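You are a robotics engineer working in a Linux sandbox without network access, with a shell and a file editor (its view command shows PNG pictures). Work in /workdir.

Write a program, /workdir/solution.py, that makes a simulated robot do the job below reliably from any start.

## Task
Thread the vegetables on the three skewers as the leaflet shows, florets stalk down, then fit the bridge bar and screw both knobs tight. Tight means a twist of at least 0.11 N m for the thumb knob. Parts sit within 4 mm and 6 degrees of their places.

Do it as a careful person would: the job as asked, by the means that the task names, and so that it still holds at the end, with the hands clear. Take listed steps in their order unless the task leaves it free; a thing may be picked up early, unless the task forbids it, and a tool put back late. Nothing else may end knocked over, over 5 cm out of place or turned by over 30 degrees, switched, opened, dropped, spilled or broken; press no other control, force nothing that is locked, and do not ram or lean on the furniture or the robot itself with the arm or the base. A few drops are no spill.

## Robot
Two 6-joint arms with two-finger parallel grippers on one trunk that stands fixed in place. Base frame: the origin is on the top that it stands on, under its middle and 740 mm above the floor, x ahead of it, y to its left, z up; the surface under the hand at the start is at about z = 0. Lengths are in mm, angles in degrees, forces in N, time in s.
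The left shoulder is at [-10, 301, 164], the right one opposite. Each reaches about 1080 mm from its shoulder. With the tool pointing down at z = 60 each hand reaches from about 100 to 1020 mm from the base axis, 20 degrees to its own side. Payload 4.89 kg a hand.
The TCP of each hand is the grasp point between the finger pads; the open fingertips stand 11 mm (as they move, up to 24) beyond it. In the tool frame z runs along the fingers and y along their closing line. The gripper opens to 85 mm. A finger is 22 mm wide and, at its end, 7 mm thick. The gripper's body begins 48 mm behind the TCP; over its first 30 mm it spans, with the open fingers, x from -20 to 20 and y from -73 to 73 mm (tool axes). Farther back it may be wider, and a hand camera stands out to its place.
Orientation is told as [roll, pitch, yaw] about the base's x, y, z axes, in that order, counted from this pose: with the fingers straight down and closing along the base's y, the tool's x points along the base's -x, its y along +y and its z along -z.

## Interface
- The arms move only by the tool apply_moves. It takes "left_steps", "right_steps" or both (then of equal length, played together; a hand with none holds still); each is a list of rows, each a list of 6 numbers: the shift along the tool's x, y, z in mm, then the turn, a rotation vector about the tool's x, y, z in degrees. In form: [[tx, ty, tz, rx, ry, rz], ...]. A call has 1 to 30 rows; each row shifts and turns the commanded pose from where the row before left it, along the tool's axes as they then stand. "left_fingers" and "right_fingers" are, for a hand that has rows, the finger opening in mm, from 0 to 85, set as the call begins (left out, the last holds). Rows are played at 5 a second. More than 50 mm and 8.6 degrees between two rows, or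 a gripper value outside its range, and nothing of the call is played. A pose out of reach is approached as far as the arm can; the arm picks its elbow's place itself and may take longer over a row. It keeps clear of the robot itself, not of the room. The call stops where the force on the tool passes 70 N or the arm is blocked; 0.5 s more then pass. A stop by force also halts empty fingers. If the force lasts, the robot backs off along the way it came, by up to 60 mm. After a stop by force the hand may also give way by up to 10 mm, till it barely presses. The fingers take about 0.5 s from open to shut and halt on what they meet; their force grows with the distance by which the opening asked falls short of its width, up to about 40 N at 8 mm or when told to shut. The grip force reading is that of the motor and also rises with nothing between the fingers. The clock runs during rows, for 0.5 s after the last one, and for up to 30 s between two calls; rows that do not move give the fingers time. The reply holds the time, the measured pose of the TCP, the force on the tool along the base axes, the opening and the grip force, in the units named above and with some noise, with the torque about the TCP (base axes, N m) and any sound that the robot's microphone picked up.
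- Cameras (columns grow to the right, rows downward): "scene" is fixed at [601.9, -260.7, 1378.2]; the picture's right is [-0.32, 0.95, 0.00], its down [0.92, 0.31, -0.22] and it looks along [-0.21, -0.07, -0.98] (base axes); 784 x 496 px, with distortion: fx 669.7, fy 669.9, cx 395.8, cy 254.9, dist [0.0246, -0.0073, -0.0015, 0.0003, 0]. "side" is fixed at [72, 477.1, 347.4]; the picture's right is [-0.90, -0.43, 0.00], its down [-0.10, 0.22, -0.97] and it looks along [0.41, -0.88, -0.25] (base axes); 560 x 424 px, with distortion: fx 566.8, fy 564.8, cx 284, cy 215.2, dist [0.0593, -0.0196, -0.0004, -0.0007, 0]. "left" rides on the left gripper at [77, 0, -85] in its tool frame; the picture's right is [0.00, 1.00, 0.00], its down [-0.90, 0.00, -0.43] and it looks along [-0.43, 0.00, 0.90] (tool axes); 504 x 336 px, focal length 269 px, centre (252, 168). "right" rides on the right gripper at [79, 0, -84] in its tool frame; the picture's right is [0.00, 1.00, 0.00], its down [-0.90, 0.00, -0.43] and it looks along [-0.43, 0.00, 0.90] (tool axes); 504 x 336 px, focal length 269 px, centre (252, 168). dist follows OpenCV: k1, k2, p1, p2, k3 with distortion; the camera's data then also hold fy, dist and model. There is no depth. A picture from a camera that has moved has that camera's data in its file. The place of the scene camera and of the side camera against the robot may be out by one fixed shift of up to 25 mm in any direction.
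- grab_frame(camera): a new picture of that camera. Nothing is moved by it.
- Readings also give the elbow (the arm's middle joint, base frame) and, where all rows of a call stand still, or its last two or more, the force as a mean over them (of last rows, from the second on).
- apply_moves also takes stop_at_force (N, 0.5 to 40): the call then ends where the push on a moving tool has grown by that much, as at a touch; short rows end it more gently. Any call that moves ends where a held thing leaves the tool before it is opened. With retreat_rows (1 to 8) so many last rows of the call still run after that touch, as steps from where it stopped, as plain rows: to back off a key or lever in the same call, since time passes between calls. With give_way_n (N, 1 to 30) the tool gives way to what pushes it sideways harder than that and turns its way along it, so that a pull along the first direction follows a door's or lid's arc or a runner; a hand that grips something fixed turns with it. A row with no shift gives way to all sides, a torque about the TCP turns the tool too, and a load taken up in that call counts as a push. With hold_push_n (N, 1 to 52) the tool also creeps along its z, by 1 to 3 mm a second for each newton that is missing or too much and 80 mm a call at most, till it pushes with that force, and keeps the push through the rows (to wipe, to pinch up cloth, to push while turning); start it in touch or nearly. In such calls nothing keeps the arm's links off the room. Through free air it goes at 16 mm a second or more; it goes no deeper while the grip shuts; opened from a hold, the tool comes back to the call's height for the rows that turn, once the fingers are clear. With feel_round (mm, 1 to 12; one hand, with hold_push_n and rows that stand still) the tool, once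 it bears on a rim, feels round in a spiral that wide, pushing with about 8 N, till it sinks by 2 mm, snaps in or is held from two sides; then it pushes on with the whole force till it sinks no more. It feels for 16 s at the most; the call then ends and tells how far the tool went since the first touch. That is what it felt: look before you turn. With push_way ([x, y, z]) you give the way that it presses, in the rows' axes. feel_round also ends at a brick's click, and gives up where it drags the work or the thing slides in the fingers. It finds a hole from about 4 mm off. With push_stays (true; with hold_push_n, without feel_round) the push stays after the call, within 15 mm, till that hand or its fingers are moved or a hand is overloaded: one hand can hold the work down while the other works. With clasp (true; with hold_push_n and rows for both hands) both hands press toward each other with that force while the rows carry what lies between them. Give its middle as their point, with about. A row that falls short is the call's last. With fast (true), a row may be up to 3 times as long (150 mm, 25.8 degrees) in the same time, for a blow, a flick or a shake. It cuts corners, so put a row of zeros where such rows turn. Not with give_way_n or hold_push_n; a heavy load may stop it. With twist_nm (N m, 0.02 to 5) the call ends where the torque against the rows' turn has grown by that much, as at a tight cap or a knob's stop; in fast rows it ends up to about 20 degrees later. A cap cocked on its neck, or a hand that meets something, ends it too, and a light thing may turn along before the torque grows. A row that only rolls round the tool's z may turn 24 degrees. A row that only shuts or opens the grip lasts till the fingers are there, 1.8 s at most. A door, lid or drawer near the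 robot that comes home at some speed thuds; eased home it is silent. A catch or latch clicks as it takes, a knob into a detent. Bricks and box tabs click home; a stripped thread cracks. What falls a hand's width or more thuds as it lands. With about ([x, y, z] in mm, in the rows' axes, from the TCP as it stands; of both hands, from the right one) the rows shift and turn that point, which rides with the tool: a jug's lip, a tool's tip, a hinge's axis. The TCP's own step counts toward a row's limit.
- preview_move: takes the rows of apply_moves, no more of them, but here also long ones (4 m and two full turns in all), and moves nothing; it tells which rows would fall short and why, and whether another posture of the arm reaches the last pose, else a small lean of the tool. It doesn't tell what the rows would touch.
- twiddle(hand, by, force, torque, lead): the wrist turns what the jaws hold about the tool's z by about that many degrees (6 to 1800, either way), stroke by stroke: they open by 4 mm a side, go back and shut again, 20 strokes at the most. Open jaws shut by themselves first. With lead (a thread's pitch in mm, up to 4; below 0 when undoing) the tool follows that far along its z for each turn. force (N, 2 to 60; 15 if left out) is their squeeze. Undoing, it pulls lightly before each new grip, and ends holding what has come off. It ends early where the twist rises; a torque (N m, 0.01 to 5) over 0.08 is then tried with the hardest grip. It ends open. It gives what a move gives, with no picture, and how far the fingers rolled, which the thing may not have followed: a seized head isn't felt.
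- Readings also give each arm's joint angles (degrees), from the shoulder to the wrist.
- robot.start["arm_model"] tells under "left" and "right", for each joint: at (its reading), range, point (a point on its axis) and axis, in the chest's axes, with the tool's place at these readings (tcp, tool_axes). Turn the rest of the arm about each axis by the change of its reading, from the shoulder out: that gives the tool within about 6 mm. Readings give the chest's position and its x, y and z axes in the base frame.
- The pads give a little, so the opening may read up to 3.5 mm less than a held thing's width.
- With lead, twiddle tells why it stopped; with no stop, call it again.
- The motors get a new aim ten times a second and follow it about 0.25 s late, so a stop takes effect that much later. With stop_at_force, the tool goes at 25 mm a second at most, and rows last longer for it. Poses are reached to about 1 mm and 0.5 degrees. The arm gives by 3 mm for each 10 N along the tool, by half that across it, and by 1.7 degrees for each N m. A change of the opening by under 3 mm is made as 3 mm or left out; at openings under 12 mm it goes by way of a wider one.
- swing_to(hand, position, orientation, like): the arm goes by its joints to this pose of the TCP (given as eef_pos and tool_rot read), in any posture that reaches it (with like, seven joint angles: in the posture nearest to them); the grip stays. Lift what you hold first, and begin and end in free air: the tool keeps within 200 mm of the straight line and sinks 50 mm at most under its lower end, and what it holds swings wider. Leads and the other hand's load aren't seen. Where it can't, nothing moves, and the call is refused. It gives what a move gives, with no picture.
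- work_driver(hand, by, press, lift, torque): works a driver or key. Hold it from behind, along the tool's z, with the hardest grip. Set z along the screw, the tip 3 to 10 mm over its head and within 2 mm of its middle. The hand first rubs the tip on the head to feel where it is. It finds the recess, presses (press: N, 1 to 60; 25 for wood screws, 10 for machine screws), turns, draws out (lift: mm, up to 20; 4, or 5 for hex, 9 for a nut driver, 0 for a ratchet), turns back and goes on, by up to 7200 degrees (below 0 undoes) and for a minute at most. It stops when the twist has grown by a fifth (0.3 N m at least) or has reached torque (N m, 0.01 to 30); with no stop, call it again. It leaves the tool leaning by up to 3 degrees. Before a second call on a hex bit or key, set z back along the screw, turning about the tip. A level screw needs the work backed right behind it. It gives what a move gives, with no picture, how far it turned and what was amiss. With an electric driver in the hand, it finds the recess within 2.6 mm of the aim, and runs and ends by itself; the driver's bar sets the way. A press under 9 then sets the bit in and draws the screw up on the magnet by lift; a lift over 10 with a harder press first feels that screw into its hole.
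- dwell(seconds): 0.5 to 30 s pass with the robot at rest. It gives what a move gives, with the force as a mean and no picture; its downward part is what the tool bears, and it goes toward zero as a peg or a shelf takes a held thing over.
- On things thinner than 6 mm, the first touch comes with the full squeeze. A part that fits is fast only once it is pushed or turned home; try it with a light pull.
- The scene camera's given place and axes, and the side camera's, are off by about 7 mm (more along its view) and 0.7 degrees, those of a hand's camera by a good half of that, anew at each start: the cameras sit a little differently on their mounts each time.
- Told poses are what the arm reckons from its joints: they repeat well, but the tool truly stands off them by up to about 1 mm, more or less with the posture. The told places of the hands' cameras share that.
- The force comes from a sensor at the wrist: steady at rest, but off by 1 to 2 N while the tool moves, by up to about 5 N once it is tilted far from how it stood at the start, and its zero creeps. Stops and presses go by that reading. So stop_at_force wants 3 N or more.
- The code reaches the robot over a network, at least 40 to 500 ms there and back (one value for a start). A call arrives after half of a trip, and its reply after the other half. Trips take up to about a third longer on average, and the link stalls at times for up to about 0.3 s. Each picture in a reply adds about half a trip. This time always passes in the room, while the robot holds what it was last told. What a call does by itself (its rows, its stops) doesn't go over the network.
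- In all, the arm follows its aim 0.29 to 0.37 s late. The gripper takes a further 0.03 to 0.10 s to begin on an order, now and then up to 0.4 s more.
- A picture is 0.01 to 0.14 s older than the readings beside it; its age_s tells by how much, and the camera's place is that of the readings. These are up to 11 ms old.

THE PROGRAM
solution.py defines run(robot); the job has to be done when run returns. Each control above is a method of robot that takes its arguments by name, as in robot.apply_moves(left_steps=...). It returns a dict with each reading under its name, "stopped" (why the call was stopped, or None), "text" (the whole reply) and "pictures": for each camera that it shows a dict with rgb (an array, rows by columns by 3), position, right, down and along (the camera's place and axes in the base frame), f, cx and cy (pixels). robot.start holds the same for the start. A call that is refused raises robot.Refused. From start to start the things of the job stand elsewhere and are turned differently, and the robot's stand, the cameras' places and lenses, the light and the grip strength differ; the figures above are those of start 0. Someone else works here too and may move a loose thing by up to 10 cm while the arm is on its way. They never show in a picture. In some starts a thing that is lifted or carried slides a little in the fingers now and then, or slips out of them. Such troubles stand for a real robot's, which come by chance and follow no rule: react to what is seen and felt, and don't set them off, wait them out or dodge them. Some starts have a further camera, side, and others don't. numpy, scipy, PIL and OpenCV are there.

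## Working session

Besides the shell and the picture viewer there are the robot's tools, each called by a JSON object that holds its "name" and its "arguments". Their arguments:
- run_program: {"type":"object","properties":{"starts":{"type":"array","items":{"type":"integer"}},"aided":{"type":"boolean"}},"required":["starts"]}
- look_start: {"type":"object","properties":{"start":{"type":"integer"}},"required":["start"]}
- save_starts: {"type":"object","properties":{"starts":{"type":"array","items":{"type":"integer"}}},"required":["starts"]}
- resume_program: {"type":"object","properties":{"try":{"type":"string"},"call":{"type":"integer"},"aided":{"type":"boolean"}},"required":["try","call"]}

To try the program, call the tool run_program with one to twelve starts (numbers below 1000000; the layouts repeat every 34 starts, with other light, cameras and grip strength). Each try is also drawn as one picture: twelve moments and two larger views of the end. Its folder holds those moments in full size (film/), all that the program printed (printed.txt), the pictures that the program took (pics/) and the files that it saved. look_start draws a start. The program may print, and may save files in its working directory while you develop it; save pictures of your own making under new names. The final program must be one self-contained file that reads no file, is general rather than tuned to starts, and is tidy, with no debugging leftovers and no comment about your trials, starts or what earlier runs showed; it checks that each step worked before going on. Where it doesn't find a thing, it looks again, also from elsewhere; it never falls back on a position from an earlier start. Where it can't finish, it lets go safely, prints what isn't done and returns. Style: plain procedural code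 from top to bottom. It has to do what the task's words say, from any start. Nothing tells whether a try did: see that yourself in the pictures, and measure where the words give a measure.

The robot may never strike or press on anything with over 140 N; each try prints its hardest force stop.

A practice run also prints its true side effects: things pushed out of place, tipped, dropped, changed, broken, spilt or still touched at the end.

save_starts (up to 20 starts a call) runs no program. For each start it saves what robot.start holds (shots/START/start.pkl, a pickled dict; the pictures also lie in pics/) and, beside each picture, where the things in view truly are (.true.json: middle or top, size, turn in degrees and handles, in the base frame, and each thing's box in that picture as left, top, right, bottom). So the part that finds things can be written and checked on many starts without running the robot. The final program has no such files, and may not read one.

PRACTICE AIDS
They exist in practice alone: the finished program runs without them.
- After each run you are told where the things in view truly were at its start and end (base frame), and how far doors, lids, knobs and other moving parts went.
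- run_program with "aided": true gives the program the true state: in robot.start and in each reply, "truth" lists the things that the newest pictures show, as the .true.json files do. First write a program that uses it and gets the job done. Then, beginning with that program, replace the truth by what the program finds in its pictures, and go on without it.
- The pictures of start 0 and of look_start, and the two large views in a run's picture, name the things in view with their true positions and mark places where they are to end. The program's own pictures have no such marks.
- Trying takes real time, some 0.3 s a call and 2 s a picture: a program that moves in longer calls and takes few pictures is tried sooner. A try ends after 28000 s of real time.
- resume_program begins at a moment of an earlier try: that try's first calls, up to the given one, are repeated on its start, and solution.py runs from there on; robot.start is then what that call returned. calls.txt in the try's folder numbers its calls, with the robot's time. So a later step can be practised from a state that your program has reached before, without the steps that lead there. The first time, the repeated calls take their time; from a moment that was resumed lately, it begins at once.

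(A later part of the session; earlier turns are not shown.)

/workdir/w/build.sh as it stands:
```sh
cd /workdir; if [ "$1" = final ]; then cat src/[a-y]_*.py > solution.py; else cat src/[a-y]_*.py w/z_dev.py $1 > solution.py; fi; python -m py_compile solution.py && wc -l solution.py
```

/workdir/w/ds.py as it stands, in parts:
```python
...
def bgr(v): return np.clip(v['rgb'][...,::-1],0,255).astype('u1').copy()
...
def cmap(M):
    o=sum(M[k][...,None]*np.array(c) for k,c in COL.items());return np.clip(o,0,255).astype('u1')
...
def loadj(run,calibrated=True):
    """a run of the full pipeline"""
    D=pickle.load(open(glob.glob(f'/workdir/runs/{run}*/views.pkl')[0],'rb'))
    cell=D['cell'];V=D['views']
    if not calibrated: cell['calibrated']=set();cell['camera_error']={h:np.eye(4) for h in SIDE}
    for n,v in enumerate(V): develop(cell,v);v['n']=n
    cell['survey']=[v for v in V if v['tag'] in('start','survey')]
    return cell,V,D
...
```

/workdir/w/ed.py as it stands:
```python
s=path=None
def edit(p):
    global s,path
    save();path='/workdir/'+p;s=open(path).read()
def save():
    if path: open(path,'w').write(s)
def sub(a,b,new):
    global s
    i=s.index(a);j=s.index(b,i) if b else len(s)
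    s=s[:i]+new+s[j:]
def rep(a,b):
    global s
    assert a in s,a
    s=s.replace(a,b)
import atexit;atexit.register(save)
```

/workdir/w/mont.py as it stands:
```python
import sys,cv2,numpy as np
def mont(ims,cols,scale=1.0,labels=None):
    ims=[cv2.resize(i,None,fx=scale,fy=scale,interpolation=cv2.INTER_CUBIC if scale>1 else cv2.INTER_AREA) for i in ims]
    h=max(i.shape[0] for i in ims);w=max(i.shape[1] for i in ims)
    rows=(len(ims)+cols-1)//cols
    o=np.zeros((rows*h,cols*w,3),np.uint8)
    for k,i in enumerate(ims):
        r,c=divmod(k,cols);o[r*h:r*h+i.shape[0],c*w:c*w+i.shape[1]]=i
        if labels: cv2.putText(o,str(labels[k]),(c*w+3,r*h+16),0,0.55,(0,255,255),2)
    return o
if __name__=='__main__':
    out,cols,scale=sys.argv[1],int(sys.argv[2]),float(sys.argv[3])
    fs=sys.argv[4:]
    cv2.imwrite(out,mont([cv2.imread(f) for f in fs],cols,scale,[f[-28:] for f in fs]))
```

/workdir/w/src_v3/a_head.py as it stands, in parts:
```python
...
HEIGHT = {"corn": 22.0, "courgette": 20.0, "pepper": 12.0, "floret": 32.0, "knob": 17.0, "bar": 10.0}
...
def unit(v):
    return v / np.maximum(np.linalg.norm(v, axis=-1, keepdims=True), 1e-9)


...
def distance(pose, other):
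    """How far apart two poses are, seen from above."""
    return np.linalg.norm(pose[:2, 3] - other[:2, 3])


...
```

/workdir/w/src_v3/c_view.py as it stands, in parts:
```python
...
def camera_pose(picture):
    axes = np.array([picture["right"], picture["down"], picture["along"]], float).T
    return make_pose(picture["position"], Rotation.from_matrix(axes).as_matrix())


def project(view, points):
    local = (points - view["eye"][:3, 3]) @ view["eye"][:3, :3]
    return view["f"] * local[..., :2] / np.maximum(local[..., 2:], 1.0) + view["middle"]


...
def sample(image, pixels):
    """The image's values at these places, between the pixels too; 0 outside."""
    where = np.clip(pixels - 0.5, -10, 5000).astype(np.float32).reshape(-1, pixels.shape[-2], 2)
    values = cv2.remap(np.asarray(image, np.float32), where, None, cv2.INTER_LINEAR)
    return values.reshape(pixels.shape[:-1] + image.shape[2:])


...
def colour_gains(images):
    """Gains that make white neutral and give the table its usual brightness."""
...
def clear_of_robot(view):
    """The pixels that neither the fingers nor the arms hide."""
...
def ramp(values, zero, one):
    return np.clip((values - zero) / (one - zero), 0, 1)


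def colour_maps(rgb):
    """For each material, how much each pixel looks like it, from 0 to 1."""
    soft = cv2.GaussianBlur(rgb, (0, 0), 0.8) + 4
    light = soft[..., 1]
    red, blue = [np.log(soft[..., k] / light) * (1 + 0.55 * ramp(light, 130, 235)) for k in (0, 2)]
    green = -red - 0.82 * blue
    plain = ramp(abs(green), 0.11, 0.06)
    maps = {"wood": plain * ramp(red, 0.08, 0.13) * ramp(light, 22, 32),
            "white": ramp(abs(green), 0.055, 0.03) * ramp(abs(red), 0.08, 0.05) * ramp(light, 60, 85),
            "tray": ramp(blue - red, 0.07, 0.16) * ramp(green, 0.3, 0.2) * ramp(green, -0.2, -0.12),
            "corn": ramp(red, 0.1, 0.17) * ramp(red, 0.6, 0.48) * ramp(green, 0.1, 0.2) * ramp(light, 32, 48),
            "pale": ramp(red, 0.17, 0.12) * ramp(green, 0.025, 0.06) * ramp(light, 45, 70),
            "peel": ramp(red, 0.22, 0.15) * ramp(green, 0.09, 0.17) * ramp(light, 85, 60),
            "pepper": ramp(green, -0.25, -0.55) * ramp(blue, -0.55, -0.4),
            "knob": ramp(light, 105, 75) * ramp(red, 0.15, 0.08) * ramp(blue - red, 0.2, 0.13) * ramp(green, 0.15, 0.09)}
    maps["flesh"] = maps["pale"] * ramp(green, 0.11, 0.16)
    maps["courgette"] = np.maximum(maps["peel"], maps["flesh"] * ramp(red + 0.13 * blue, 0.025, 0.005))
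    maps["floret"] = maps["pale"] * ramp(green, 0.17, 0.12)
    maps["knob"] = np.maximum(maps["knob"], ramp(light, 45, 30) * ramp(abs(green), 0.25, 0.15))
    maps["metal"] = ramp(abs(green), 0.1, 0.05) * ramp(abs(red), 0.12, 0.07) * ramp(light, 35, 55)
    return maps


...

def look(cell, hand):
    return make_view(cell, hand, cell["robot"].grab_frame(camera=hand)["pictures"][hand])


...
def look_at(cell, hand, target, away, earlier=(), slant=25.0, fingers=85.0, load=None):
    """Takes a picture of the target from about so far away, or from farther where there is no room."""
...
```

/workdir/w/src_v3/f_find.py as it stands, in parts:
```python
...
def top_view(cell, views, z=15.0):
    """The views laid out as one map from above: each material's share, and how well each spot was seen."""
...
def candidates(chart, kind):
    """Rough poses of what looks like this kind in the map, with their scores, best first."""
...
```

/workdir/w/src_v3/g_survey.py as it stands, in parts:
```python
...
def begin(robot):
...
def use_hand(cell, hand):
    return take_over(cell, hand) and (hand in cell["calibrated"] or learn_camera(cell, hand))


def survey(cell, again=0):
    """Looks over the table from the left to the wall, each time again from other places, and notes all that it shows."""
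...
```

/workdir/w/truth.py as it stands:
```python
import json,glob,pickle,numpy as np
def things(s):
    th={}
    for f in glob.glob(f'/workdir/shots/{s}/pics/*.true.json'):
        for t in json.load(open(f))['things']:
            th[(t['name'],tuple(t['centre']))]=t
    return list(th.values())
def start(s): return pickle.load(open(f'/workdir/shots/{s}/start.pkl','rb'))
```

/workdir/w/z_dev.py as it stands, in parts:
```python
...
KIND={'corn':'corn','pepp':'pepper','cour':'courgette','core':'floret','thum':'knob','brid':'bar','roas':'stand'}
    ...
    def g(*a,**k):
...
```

```bash
cd /workdir && grep -n "courgette\|take\|survey" runs/016_start30/printed.txt | cut -c1-230 | head -50
```

```text
3:  65   43  survey True wall -639.0 leaflets [[534.0, -456.0, -30.0], [579.0, 264.0, 522.0]] parts {'corn': 3, 'courgette': 3, 'pepper': 4, 'floret': 6, 'knob': 8, 'bar': 8}
6:  88   63   take left ok [-0.   0.  13.5] askew 0.3 w 42.9 11.9N F [0.4, 0.5, -0.8]
12: 109   84  === courgette on 1
13: 118   92    measure_part courgette [ 493.6 -162.6   10. ] tilt 0.0 yaw 5.2 score 0.75 v[25, 26] err [ 0.6 -0.6  0. ] true tilt 0 yaw -72.0
14: 137  108   take left ok [-0.1  0.  15.4] askew -0.4 w 37.1 11.1N F [-0.3, 0.0, -0.4]
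22: 187  161   take left ok [ 0.7 -0.  20. ] askew -0.0 w 34.5 14.6N F [0.5, 0.4, -0.5]
36: 261  230   take right FAILED [ 557.9 -508.4    6. ] tilt 0.0 yaw 88.6 w 0.0 24.8N F [2.1, 2.7, -0.7]
40: 310  271   take right ok [-3.3  0.  23.4] askew -29.9 w 34.5 14.1N F [0.2, 1.9, -0.6]
48: 359  322   take right ok [-0.1  0.  14.8] askew 0.2 w 38.3 10.2N F [-0.5, 0.0, 0.1]
54: 381  347  === courgette on 2
55: 391  356    measure_part courgette [375.2 116.8  10. ] tilt 0.0 yaw 4.8 score 0.88 v[63, 64] err [ 0.2 -0.2 -0. ] true tilt 0 yaw 27.0
56: 406  369   take right ok [ 0.3 -0.  15. ] askew -0.3 w 36.8 10.0N F [-0.1, -0.3, 0.1]
65: 477  463  === courgette on 0
66: 488  472    measure_part courgette [277.7 274.5   9.2] tilt 89.5 yaw 90.5 score 0.86 v[71, 72] err [ 41.7 168.5  -0.8] true tilt 0 yaw -146.0
67: 507  487   take right ok [-4.8 -0.  18.7] askew 47.7 w 36.0 17.7N F [-0.6, -2.5, 1.0]
81: 712  712    measure_part courgette [ 227.2 -356.6    9.8] tilt 84.6 yaw 150.3 score 0.53 v[80, 81] err [-146.8  -63.6  -28.2] true tilt 0 yaw 117.0
85: 778  755   survey True wall -639.0 leaflets [[537.0, -450.0, -30.0], [579.0, 267.0, 522.0]] parts {'corn': 2, 'courgette': 2, 'pepper': 2, 'floret': 2, 'knob': 13, 'bar': 12}
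86: 789  764    measure_part courgette [236.6 106.4  10. ] tilt 0.0 yaw 4.3 score 0.85 v[96, 97] err [0.6 0.4 0. ] true tilt 0 yaw -146.0
87: 805  776   take left ok [-0.2  0.  15.5] askew 0.3 w 37.1 11.6N F [0.2, 0.4, -0.6]
95: 876  863   take left ok [ 0.   0.  14.1] askew -0.2 w 42.0 10.1N F [-0.9, 0.0, -0.7]
103: 921  907   take left ok [ 1.8  0.  14.1] askew 53.1 w 38.9 11.3N F [-0.5, 0.1, 0.0]
111: 975  971   take right FAILED [ 143.7 -499.6   16. ] tilt 0.0 yaw -1.5 w 85.3 0.0N F [-0.7, -1.1, 1.3]
115: 991  985   take right FAILED [ 143.7 -499.    16. ] tilt 0.0 yaw -2.4 w 85.3 0.0N F [0.6, -1.8, 1.3]
119:1020 1005   take left FAILED [ 142.6 -500.7   16. ] tilt 0.0 yaw -47.0 w 85.3 0.1N F [-2.2, 1.9, -0.2]
123:1042 1021   take left FAILED [ 142.5 -500.6   16. ] tilt 0.0 yaw -163.0 w 85.3 0.1N F [-2.1, 1.6, 0.0]
126:1108 1060   survey True wall -639.0 leaflets [[537.0, -450.0, -30.0], [579.0, 267.0, 522.0]] parts {'corn': 1, 'courgette': 1, 'pepper': 2, 'floret': 1, 'knob': 11, 'bar': 10}
129:1122 1072   take right FAILED [ 143.4 -499.3   16. ] tilt 0.0 yaw 8.9 w 85.3 0.1N F [-0.5, -0.7, 1.1]
132:1185 1109   survey True wall -639.0 leaflets [[537.0, -450.0, -30.0], [579.0, 267.0, 522.0]] parts {'corn': 1, 'courgette': 1, 'pepper': 2, 'floret': 2, 'knob': 15, 'bar': 13}
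149:1290 1185   take right FAILED [ 143.6 -499.8   16. ] tilt 0.0 yaw -15.6 w 85.3 0.0N F [-0.6, -1.1, 0.9]
152:1346 1217   survey True wall -639.0 leaflets [[537.0, -450.0, -30.0], [579.0, 267.0, 522.0]] parts {'corn': 1, 'courgette': 1, 'pepper': 2, 'floret': 2, 'knob': 11, 'bar': 14}
158:1382 1241   take left FAILED [ 142.6 -500.8   16. ] tilt 0.0 yaw -107.4 w 85.3 0.0N F [-2.2, 1.5, -0.6]
```

```bash
cd /workdir && cat > w/t1.py <<'E'
from ds import *
cell,V,D=loadj('016_start30')
mont([bgr(V[k]) for k in (71,72)]+[cmap(V[k]['maps']) for k in (71,72)],'w/a.png',2) if False else None
im=np.vstack([np.hstack([bgr(V[k]) for k in (71,72)]),np.hstack([cmap(V[k]['maps']) for k in (71,72)])]);cv2.imwrite('w/a.png',im)
names=set()
from truth import things
for s in range(34):
    for t in things(s): names.add(t['name'])
print(sorted(names))
E
python w/t1.py
```

```text
['bridge bar', 'cored floret', 'corn cob round', 'courgette round', 'leaflet', 'pepper square', 'roasting stand', 'thumb knob']
```

View /workdir/w/a.png

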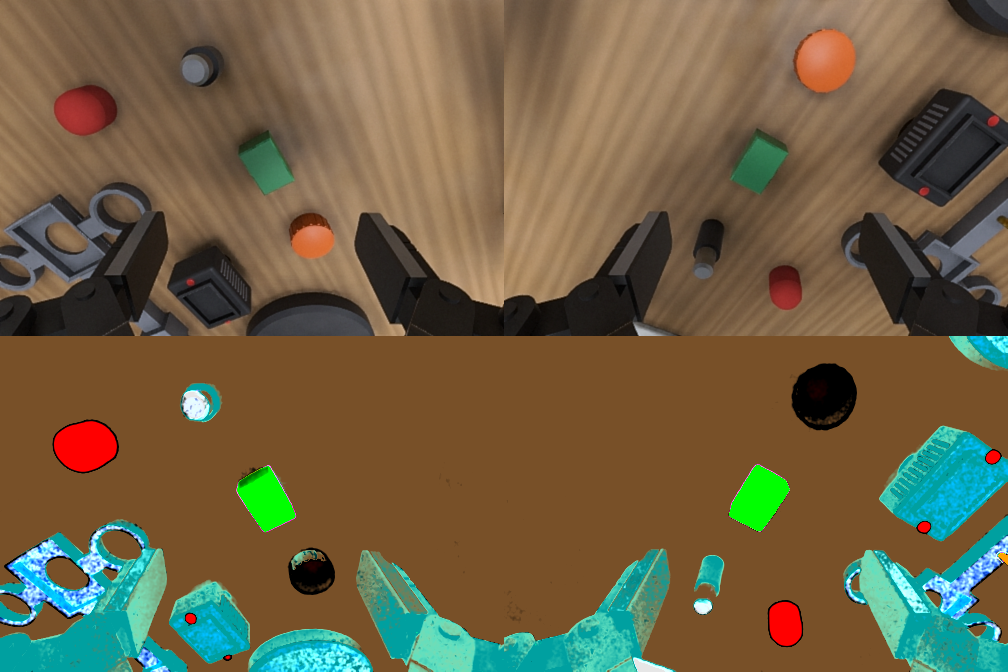

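```bash
cd /workdir && cat > w/t1.py <<'E'
from ds import *
cell,V,D=loadj('016_start30')
def tint(v,P):
    soft=cv2.GaussianBlur(v['rgb'],(0,0),.8)+4;c=sample(soft,project(v,np.atleast_2d(np.array(P,float))))
    l=c[:,1];r,b=[np.log(c[:,k]/l)*(1+.55*ramp(l,130,235)) for k in(0,2)]
    return np.c_[l,r,b,-r-.82*b]
print('battery',tint(V[71],[[277.7,274.5,18]]),tint(V[72],[[277.7,274.5,18]]))
for k,c in((25,[493,-162,10]),(63,[375,117,10]),(96,[236,106,10])):
  for v in V[k:k+2]:
    w=unit((v['eye'][:3,3]-c)*[1,1,0])
    print('flesh',tint(v,[np.array(c)+[0,12,10]]),'peel',tint(v,[np.array(c)+19.5*w]))
sv=[v for v in V[:20] if v['tag'].startswith('survey') and 'learn' not in v['tag']]
cell['stacks']=[[],[],[]];cell['bar_on']=False
ch=top_view(cell,sv)
for k in HEIGHT: print(k,[(p[:2,3].astype(int).tolist(),round(float(s),2)) for p,s in candidates(ch,k)[:8]])
im=cmap(ch)[::-1,::-1];im=cv2.resize(im,None,fx=2,fy=2,interpolation=0)
print([(v['tag'],v['eye'][:3,3].round().tolist()) for v in sv])
cv2.imwrite('w/a.png',im)
E
python w/t1.py
```

```text
battery [[122.95  -0.62  -0.3    0.87]] [[114.32  -0.88  -0.39   1.19]]
flesh [[125.36   0.01  -0.23   0.18]] peel [[30.7   0.02 -0.35  0.27]]
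flesh [[124.01   0.    -0.23   0.19]] peel [[21.71  0.19 -0.56  0.27]]
flesh [[158.19  -0.    -0.25   0.21]] peel [[48.61 -0.   -0.62  0.52]]
flesh [[166.97   0.    -0.26   0.21]] peel [[36.39  0.11 -0.6   0.38]]
flesh [[172.53  -0.01  -0.24   0.2 ]] peel [[39.54 -0.06 -0.72  0.65]]
flesh [[148.34   0.01  -0.22   0.17]] peel [[39.24 -0.02 -0.56  0.48]]
corn [([170, -180], 0.32), ([140, -63], 0.32), ([236, -189], 0.28)]
courgette [([281, 273], 0.9), ([497, -159], 0.62), ([380, 117], 0.5)]
pepper [([599, -507], 0.98), ([551, -579], 0.94), ([200, -273], 0.92), ([359, 183], 0.88)]
floret [([143, -501], 0.87), ([479, -348], 0.82), ([374, -363], 0.71), ([494, -165], 0.43), ([377, 114], 0.33), ([230, 105], 0.27)]
knob [([260, -300], 0.72), ([263, -237], 0.68), ([362, 369], 0.57), ([740, -462], 0.45), ([446, 276], 0.45), ([347, 417], 0.44), ([308, 423], 0.42), ([392, 483], 0.41)]
bar [([464, -219], 0.94), ([458, 387], 0.82), ([737, 51], 0.64), ([740, -537], 0.63), ([470, -282], 0.61), ([269, -15], 0.58), ([479, -15], 0.57), ([269, -462], 0.56)]
[('survey', [486.0, 180.0, 400.0]), ('survey', [256.0, 207.0, 401.0]), ('survey', [265.0, 37.0, 401.0]), ('survey', [386.0, 13.0, 397.0]), ('survey', [480.0, -160.0, 400.0]), ('survey', [252.0, -183.0, 400.0]), ('survey', [241.0, -407.0, 395.0]), ('survey', [439.0, -402.0, 394.0]), ('survey', [462.0, -466.0, 395.0]), ('survey', [259.0, -493.0, 394.0])]
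```

View /workdir/w/a.png

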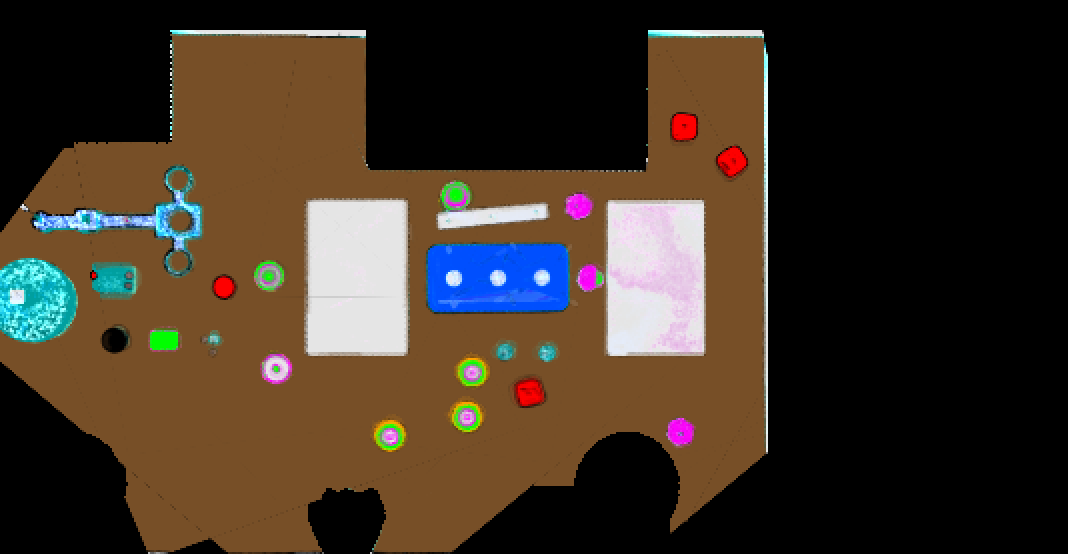

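```bash
cd /workdir && cat > w/t1.py <<'E'
from ds import *
cell,V,D=loadj('016_start30')
sv=[v for v in V[:20] if v['tag']=='survey']
print(cell['gains'])
im=np.vstack([np.hstack([sv[k]['raw'][...,::-1] for k in (2,5)]),np.hstack([bgr(sv[k]) for k in (2,5)])]);cv2.imwrite('w/a.png',im)
for k,c in((2,[236,118,20]),(2,[236,106,20]),(5,[164,-179+18,22]),(5,[164,-179+13,22]),(5,[164,-179+8,22])):
    u=project(sv[k],np.array([c],float));print(sample(sv[k]['raw'],u),sample(sv[k]['rgb'],u))
E
python w/t1.py
```

```text
{'left': array([0.71, 0.78, 0.87]), 'right': array([0.86, 0.91, 1.01])}
[[254.41 254.92 221.5 ]] [[180.26 180.68 180.68]]
[[110.34  85.71  39.7 ]] [[78.18 66.79 34.35]]
[[248.67 206.2  106.94]] [[176.2  160.67  92.55]]
[[255.   250.97 184.62]] [[180.68 180.68 159.78]]
[[253.3  249.92 205.76]] [[179.48 180.68 175.89]]
```

View /workdir/w/a.png

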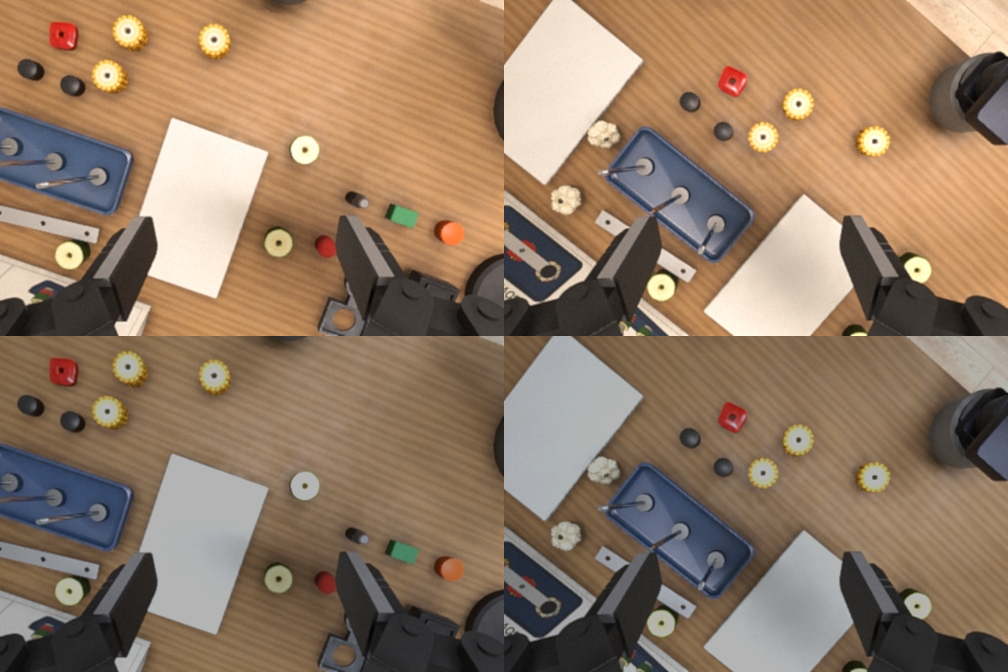

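```bash
cd /workdir && for r in 014_start12 015_start10 015_start17 015_start30 016_start13 016_start30; do echo $r; grep -h " enter \|=== " runs/$r/printed.txt | cut -c11-260 | sed 's/  */ /g' | paste -sd' ' | sed 's/===/\n/g' | cut -c1-330; done
```

```text
014_start12
corn on 0 er True spin 0 (-0.0,-0.6)9.7 courgette on 1 er True spin 0 (-0.0,0.5)8.1 pepper on 2 er True spin 0 (0.7,0.3)7.5 pepper on 0 er True spin 0 (0.1,0.2)8.2 floret on 1 er True spin 0 (-0.3,-0.0)8.9 courgette on 2 er True spin 0 (0.9,0.0)6.5 (-1.2,0.5)2.0 (-0.1,1.0)2.9 (0.8,1.3)9.0 courgette on 0 er True spin 0 (0.0,0.5)2
015_start10
 
 pepper on 0  enter True spin 180 (0.2,-0.3>0.4,-0.3 F[-0.1 -0.3 1. ])9.2
015_start17
 
 floret on 0  enter True spin 0 (-0.1,0.6>-0.3,-0.0 F[ 0.7 0.5 -0.3])8.8
015_start30
 
 pepper on 0  enter True spin 0 (-0.6,-0.1>0.1,0.2 F[ 1.7 -1. 0.9])1.0 (0.2,-1.7>-0.5,-1.6 F[ 0.7 -1. -0.2])2.1 (-1.7,-0.9>-2.1,-0.3 F[ 2.5 -1.7 1.6])8.9  
 floret on 1  enter False spin 180 (-0.2,-0.1>-0.2,-0.1 F[-2.8 1.5 0.1])2.8 (-0.6,-1.3>-0.6,-1.5 F[-2.4 1.7 0. ])3.1 (-1.8,0.1>-1.4,0.1 F[-2.5 1.1 0.5])2.8 (-0.6,1.2>-0.7,1.3 F[-2.5 1.6 -0.1])3.1 (0.3,1.6>0.2,1.7 F[-2.3 1.4 0.4])3.6 (1.8,0.4>1.9,0.7 F[-  enter True spin 180 (0.2,-0.3>0.0,0.1 F[-3. 1.4 0.4])4.4 (-0.7,-1.3>-0.5,-1
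 pepper on 2  enter True spin 270 (-0.5,-0.7>0.5,0.2 F[1.5 1. 1.2])5.1
016_start13
 
 corn on 0  enter False spin 195 aim [0. 0.] (0.8,0.2)1.7 (1.0,-0.8)2.7 (-0.6,-1.1)1.9 (-1.1,0.3)0.8 (-0.7,1.8)0.7 (0.6,1.5)0.8 (1.3,-0.2)2.3  enter True spin 195 aim [ 0.5 -0. ] (0.1,-0.1)1.6 (0.8,-1.4)8.0  
 courgette on 1  enter True spin 195 aim [ 0.7 -0. ] (0.4,-0.8)7.5  
 pepper on 2  enter True spin 180 aim [0.7 0.1] (-0.4,-0.9)6.9  
 pepper on 0  enter True spin 180 aim [ 0.4 -0.5] (0.7,0.1)1.8 (0.7,-1.4)1.6 (-1.6,-1.2)0.3 (-1.0,0.5)0.7 (0.5,0.8)1.4 (1.9,0.1)8.4  
 floret on 1  enter True spin 0 aim [-0.2 -0.8] (0.6,-0.4)3.6 (-1.0,-1.4)2.8 (-1.2,-0.3)2.7 (-0.5,1.0)2.6 (2.2,0.6)7.4  
 courgette on 2  enter True spin 0 aim [-0.4 -0.7] (0.8,0.4)9.4  
 courgette on 0  enter False spin 180 aim [-0.4 -0.7] (1.3,1.3)0.5 (1.4,-1.1)3.0 (-0.6,-0.2)1.6 (0.1,1.5)1.0 (1.1,2.0)1.5 (1.6,0.7)9.0  enter True spin 0 aim [-0.5 -0.9] (0.9,-1.3)9.0  
 corn on 1  enter True spin 180 aim [-0.4 -0.9] (1.0,-0.5)8.3  
 floret on 2  enter True spin 0 aim [-0.7 -1.2] (-1.1,-1.0)0.5 (-0.9,-0.8)0.5 (0.5,0.2)0.8 (1.5,-0.4)0.8 (1.2,-1.8)2.1 (0.8,-2.0)8.4  
 floret on 0  enter True spin 0 aim [-0.5 -0.9] (0.9,0.8)1.9 (1.7,-0.0)2.4 (0.3,0.0)8.0  
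 pepper on 1  enter True spin 180 aim [-0.5 -1.2] (2.1,0.7)8.7  
 corn on 2  enter True spin 0 aim [-0.5 -1.1] (-0.3,-0.9)4.5  
 bar on 1  enter True spin 0 aim [-0.7 -1.5] (0.5,-1.0)2.1 (-0.9,-1.1)0.3 (-0.6,-0.3)1.4 (1.5,0.7)0.5 (2.3,-0.7)1.2 (1.0,-2.5)9.1  
 knob on 0  enter False spin 0 aim [-0.7 -1.5] (0.3,-1.8)0.5 (-0.2,-1.2)0.5 (0.2,-0.2)0.7 (1.9,0.5)1.7 (2.8,-0.4)2.0 (1.6,-2.0)0.5 (0.8,-2.8)0.4  enter False spin 0 aim [-0.7 -1.5] (2.1,-0.8)1.1 (-0.2,-1.1)0.7 (-0.3,-0.1)0.4 (2.0,0.6)1.5 (3.2,-0.1)2.6 (1.9,-2.3)0.5 (0.9,-3.1)0.6  enter True spin 0 aim [-1.4 -1.4] (0.6,-1.5)0.6 (
 knob on 2
016_start30
 
 corn on 0  enter True spin 0 aim [-0.1 -0.1] (0.5,0.2)9.0  
 courgette on 1  enter True spin 0 aim [-0.2 -0.2] (0.2,-0.4)8.0  
 pepper on 2  enter True spin 0 aim [-0.1 -0.2] (0.0,-0.4)8.8  
 pepper on 0  enter True spin 180 aim [0. 0.1] (-0.2,-0.1)9.6  
 floret on 1  enter True spin 180 aim [0.2 0.1] (-0.5,0.1)8.8  
 courgette on 2  enter False spin 180 aim [0.2 0.1] (-0.1,-0.2)-0.4 (-0.3,-1.3)0.6 (-1.7,0.2)-1.6  enter True spin 180 aim [ 0.5 -0.4] (-0.3,-0.2)1.1 (-0.7,-1.0)2.0 (-1.0,-0.3)1.0 (-1.3,0.5)0.4 (0.3,1.7)-0.2 (1.0,-0.3)1.8 (0.8,-1.8)8.5  
 courgette on 0  enter False spin 180 aim [ 0.5 -0.4] (1.1,-0.0)-1.1  enter False spin 180 aim [ 0.5 -0.4] (-0.2,-1.0)-0.3 (-0.1,-2.1)-0.4 (-1.2,-1.0)-0.2 (-1.3,0.8)-0.1 (0.8,0.9)-0.4 (1.9,0.4)-0.3 (1.5,-1.2)-0.2  enter False spin 180 aim [ 0.5 -0.4] (0.0,-0.3)-0.2 (0.6,-2.1)-0.4 (-0.9,-0.8)-0.2 (-1.3,0.4)-0.2 (0.7,1.4)-0.3 (2.5
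 corn on 1  enter True spin 0 aim [-0.4 -0.7] (0.5,-0.7)8.7  
 floret on 2  enter True spin 195 aim [-0. -0.4] (0.8,0.5)2.1 (-0.0,-0.9)2.6 (-0.3,-0.8)9.7  
 floret on 0
```

```bash
cd /workdir && cat > w/t1.py <<'E'
from ds import *
import truth
o=[]
for s in sorted(map(int,os.listdir('shots'))):
    st=truth.start(s)
    im=st['pictures']['left']['rgb'];g=colour_gains([im]);o.append((round(g[1],2),s,g.round(2).tolist(),round(float((im[...,1]>248).mean()),3)))
for x in sorted(o): print(x)
E
python w/t1.py | sed 's/np.float64//g' | paste - - -
```

```text
((0.71), 2, [0.7, 0.71, 0.75], 0.131)	((0.77), 10, [0.72, 0.77, 0.83], 0.022)	((0.79), 9, [0.77, 0.79, 0.83], 0.05)
((0.79), 13, [0.76, 0.79, 0.83], 0.071)	((0.79), 15, [0.71, 0.79, 0.88], 0.003)	((0.79), 24, [0.82, 0.79, 0.77], 0.034)
((0.8), 30, [0.72, 0.8, 0.9], 0.084)	((0.81), 3, [0.79, 0.81, 0.88], 0.009)	((0.81), 26, [0.79, 0.81, 0.81], 0.005)
((0.84), 23, [0.83, 0.84, 0.86], 0.016)	((0.85), 16, [0.83, 0.85, 0.9], 0.001)	((0.86), 7, [0.75, 0.86, 1.02], 0.0)
((0.88), 29, [0.85, 0.88, 0.96], 0.02)	((0.89), 20, [0.85, 0.89, 0.97], 0.015)	((0.9), 28, [0.87, 0.9, 1.0], 0.005)
((0.93), 5, [0.8, 0.93, 1.06], 0.0)	((0.94), 6, [0.9, 0.94, 1.03], 0.004)	((0.95), 12, [0.9, 0.95, 1.02], 0.002)
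((0.95), 21, [0.92, 0.95, 1.11], 0.0)	((0.95), 33, [1.01, 0.95, 0.94], 0.0)	((0.96), 1, [0.93, 0.96, 1.01], 0.001)
((0.96), 19, [0.97, 0.96, 1.0], 0.001)	((0.97), 17, [0.99, 0.97, 1.02], 0.0)	((0.99), 25, [0.96, 0.99, 1.08], 0.016)
((1.02), 8, [0.99, 1.02, 1.09], 0.0)	((1.02), 11, [0.98, 1.02, 1.08], 0.0)	((1.02), 27, [0.98, 1.02, 1.11], 0.001)
((1.04), 0, [1.01, 1.04, 1.12], 0.0)	((1.05), 4, [1.07, 1.05, 1.05], 0.0)	((1.07), 22, [1.08, 1.07, 1.17], 0.001)
((1.1), 14, [1.07, 1.1, 1.2], 0.0)	((1.12), 18, [1.12, 1.12, 1.2], 0.0)	((1.16), 31, [1.1, 1.16, 1.25], 0.0)
((1.17), 32, [1.15, 1.17, 1.25], 0.0)		
```

```bash
cd /workdir && cat > w/t1.py <<'E'
from ds import *
import truth
ims=[]
for s in range(34):
    st=truth.start(s);p=st['pictures']['scene']
    X,Y=np.meshgrid(np.arange(700,0,-3.5),np.arange(560,-240,-3.5),indexing='ij')
    S=[t for t in truth.things(s) if t['name']=='roasting stand'][0]['centre']
    P=np.stack([X,Y+S[1]+240,0*X+10],-1)
    v=dict(eye=camera_pose(p),f=p['f'],middle=np.array([p['cx'],p['cy']]))
    im=sample(p['rgb'],project(v,P)).astype('u1')[...,::-1].copy();cv2.putText(im,str(s),(3,15),0,.5,(0,0,255),2);ims.append(im)
ims+=[0*ims[0]]*2
cv2.imwrite('w/a.png',np.vstack([np.hstack(ims[i:i+6]) for i in range(0,36,6)]))
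d=[]
for s in range(34):
    T=truth.things(s);S=np.array([t for t in T if t['name']=='roasting stand'][0]['centre'])
    y=[t['centre'][1]-S[1] for t in T if t['name']!='leaflet'];d.append((int(min(y)),int(max(y))))
print(d)
E
python w/t1.py
```

```text
[(-322, 380), (-270, 395), (-362, 353), (-327, 372), (-296, 264), (-352, 369), (-366, 291), (-338, 336), (-321, 378), (-327, 384), (-329, 383), (-311, 339), (-325, 368), (-270, 330), (-344, 390), (-355, 367), (-333, 379), (-351, 378), (-342, 356), (-374, 350), (-295, 404), (-352, 363), (-326, 339), (-288, 313), (-333, 380), (-350, 295), (-273, 310), (-343, 391), (-347, 303), (-354, 338), (-356, 343), (-322, 397), (-329, 406), (-335, 398)]
```

View /workdir/w/a.png

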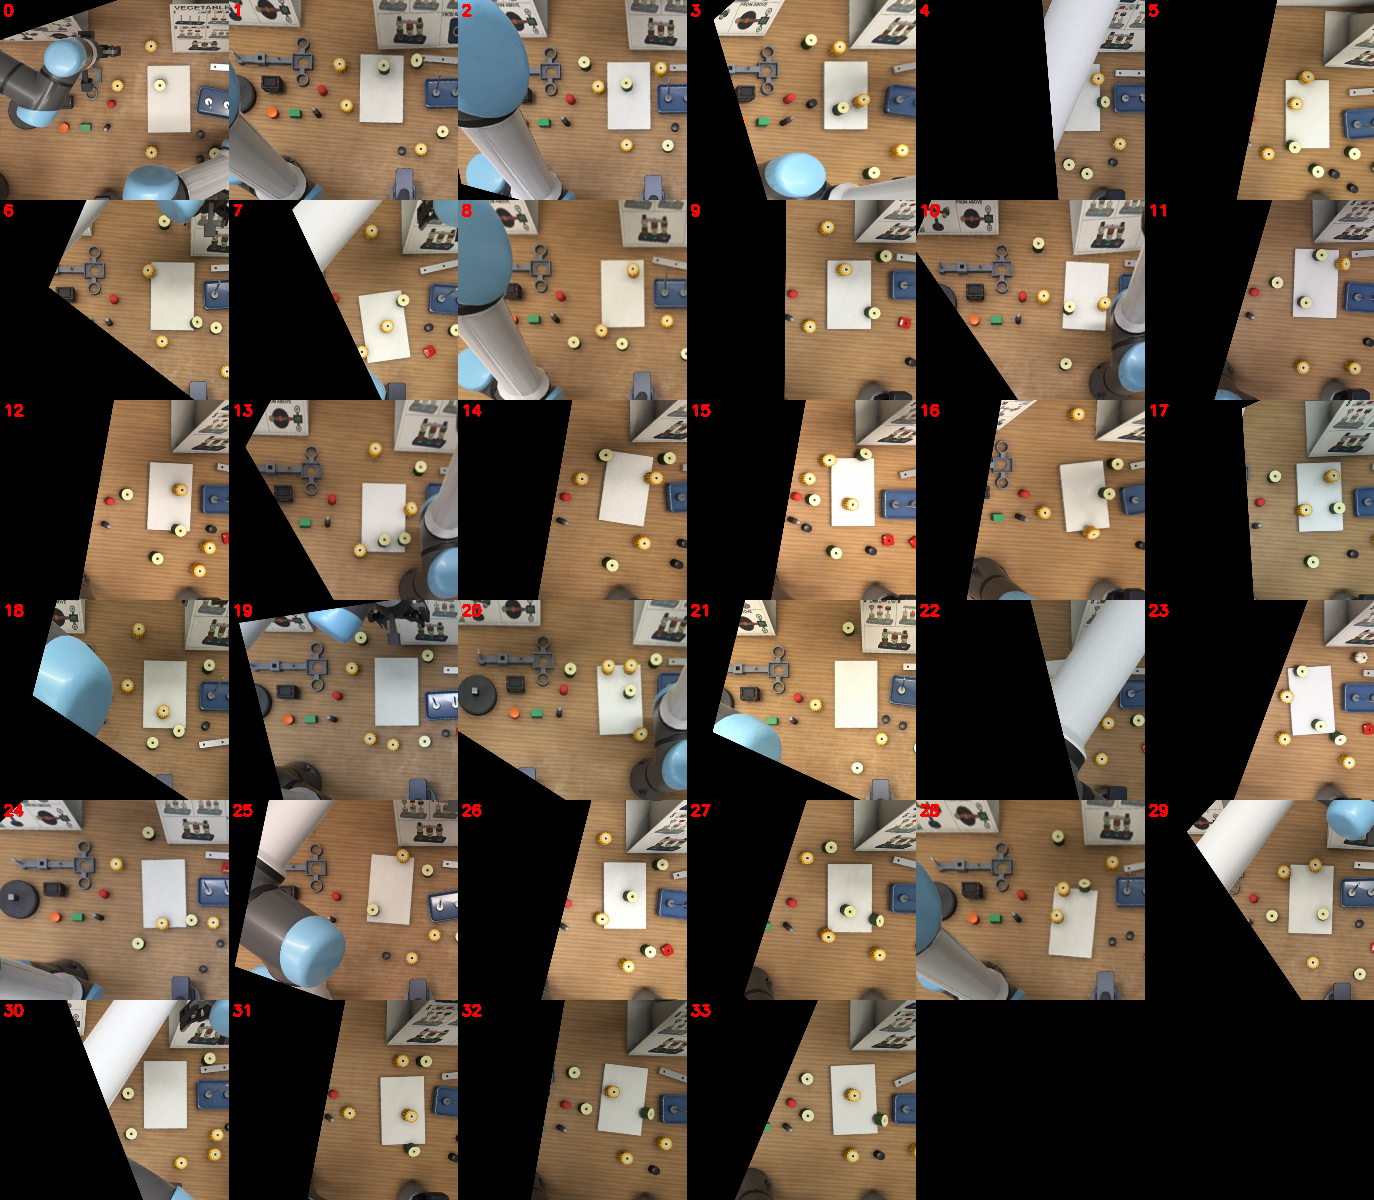

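```bash
cd /workdir && cat > w/e1.py <<'E'
from ed import *
edit('src/c_view.py')
sub('def colour_maps(rgb):','def look(cell, hand):','''def colour_maps(rgb, glare):
    """For each material, how much each pixel looks like it, from 0 to 1. In glare, all pale materials look alike."""
    soft = cv2.GaussianBlur(rgb, (0, 0), 0.8) + 4
    light = soft[..., 1]
    red, blue = [np.log(soft[..., k] / light) * (1 + 0.55 * ramp(light, 130, 235)) for k in (0, 2)]
    green = -red - 0.82 * blue
    plain = ramp(abs(green), 0.11, 0.06)
    yellow = ramp(blue, -0.4, -0.52) * ramp(light, 95, 115) * ramp(red, -0.1, -0.04)
    maps = {"wood": plain * ramp(red, 0.08, 0.13) * ramp(light, 22, 32),
            "white": ramp(abs(green), 0.055, 0.03) * ramp(abs(red), 0.08, 0.05) * ramp(light, 60, 85),
            "tray": ramp(blue - red, 0.07, 0.16) * ramp(green, 0.3, 0.2) * ramp(green, -0.2, -0.12),
            "corn": np.maximum(ramp(red, 0.1, 0.17), yellow) * ramp(red, 0.6, 0.48) * ramp(green, 0.1, 0.2) * ramp(light, 32, 48),
            "pale": ramp(abs(red), 0.17, 0.12) * ramp(green, 0.025, 0.06) * ramp(light, 45, 70),
            "peel": ramp(red, 0.22, 0.15) * ramp(red, -0.4, -0.25) * ramp(green, 0.09, 0.17) * ramp(light, 85, 60),
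            "pepper": ramp(green, -0.25, -0.55) * ramp(blue, -0.55, -0.4),
            "knob": ramp(light, 105, 75) * ramp(red, 0.15, 0.08) * ramp(blue - red, 0.2, 0.13) * ramp(green, 0.15, 0.09),
            "metal": ramp(abs(green), 0.1, 0.05) * ramp(abs(red), 0.12, 0.07) * ramp(light, 35, 55)}
    maps["flesh"] = maps["pale"] * ramp(green, 0.11, 0.16)
    maps["courgette"] = np.maximum(maps["peel"], maps["flesh"] * ramp(red + 0.13 * blue, 0.025, 0.005))
    maps["floret"] = maps["pale"] * ramp(green, 0.17, 0.12)
    maps["knob"] = np.maximum(maps["knob"], ramp(light, 45, 30) * ramp(abs(green), 0.25, 0.15))
    for name in ("pale", "flesh", "courgette", "floret"):
        maps[name] = np.maximum(maps[name], 0.7 * glare * (1 - yellow))
    return maps


def develop(cell, view):
    hand = view["hand"]
    view["eye"] = view["told"] @ cell["camera_error"][hand]
    gains = cell["gains"][hand].astype(np.float32)
    view["rgb"] = np.minimum(view["raw"] * gains, 255 * gains.min())
    view["maps"] = colour_maps(view["rgb"], ramp(cv2.blur(view["raw"][..., 1].astype(np.float32), (3, 3)), 240, 250))
    view["tone"] = np.sqrt(cv2.GaussianBlur(view["raw"] * gains, (0, 0), 0.6))
    margin = 5 if hand in cell["calibrated"] else 25
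    view["free"] = cv2.erode(clear_of_robot(view), cv2.getStructuringElement(cv2.MORPH_ELLIPSE, (margin, margin)))


''')
E
cd w && python e1.py && cd .. && cat > w/x_data.py <<'E'


def do_job(cell):
    global _say
    say=_say;_say=lambda *a:None
    if not survey(cell,0): print('NO SURVEY');return
    seen={}
    for v in LOG['views']:
        for t in v.get('all') or []:
            if KIND.get(t['name'][:4]) not in(None,'stand'): seen[tuple(t['centre'])]=t
    todo=[(KIND[t['name'][:4]],np.array(t['centre'],float),t) for t in seen.values()]
    for kind in HEIGHT:
        false=[p for p in cell['parts'] if p['kind']==kind and all(np.linalg.norm(p['pose'][:2,3]-c[:2])>25 for k,c,t in todo)]
        todo+=[(kind,p['pose'][:3,3],None) for p in sorted(false,key=lambda p:distance(p['pose'],cell['stand'])-900*p['score'])[:2]]
    LOG['exam']=[]
    for kind,c,t in sorted(todo,key=lambda x:-x[1][1]):
        hand='left' if c[1]>-430 else 'right'
        if not use_hand(cell,hand): continue
        views=[]
        for _ in range(2):
            view=look_at(cell,hand,c,220 if kind=='bar' else 185,views);views+=[view] if view else []
        LOG['exam'].append((kind,c,t,[v['n'] for v in views]))
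    print(len(seen),len(LOG['exam']))
def run(robot):
    cell=begin(robot);do_job(cell);c=cell
    LOG['cell']={k:c[k] for k in c if k not in('robot','survey','chart')};LOG['cell']['reading']={k:v for k,v in c['reading'].items() if k not in('pictures',)}
    pickle.dump(LOG,open('views.pkl','wb'))
E
sh w/build.sh w/x_data.py
```

```text
1634 solution.py
```

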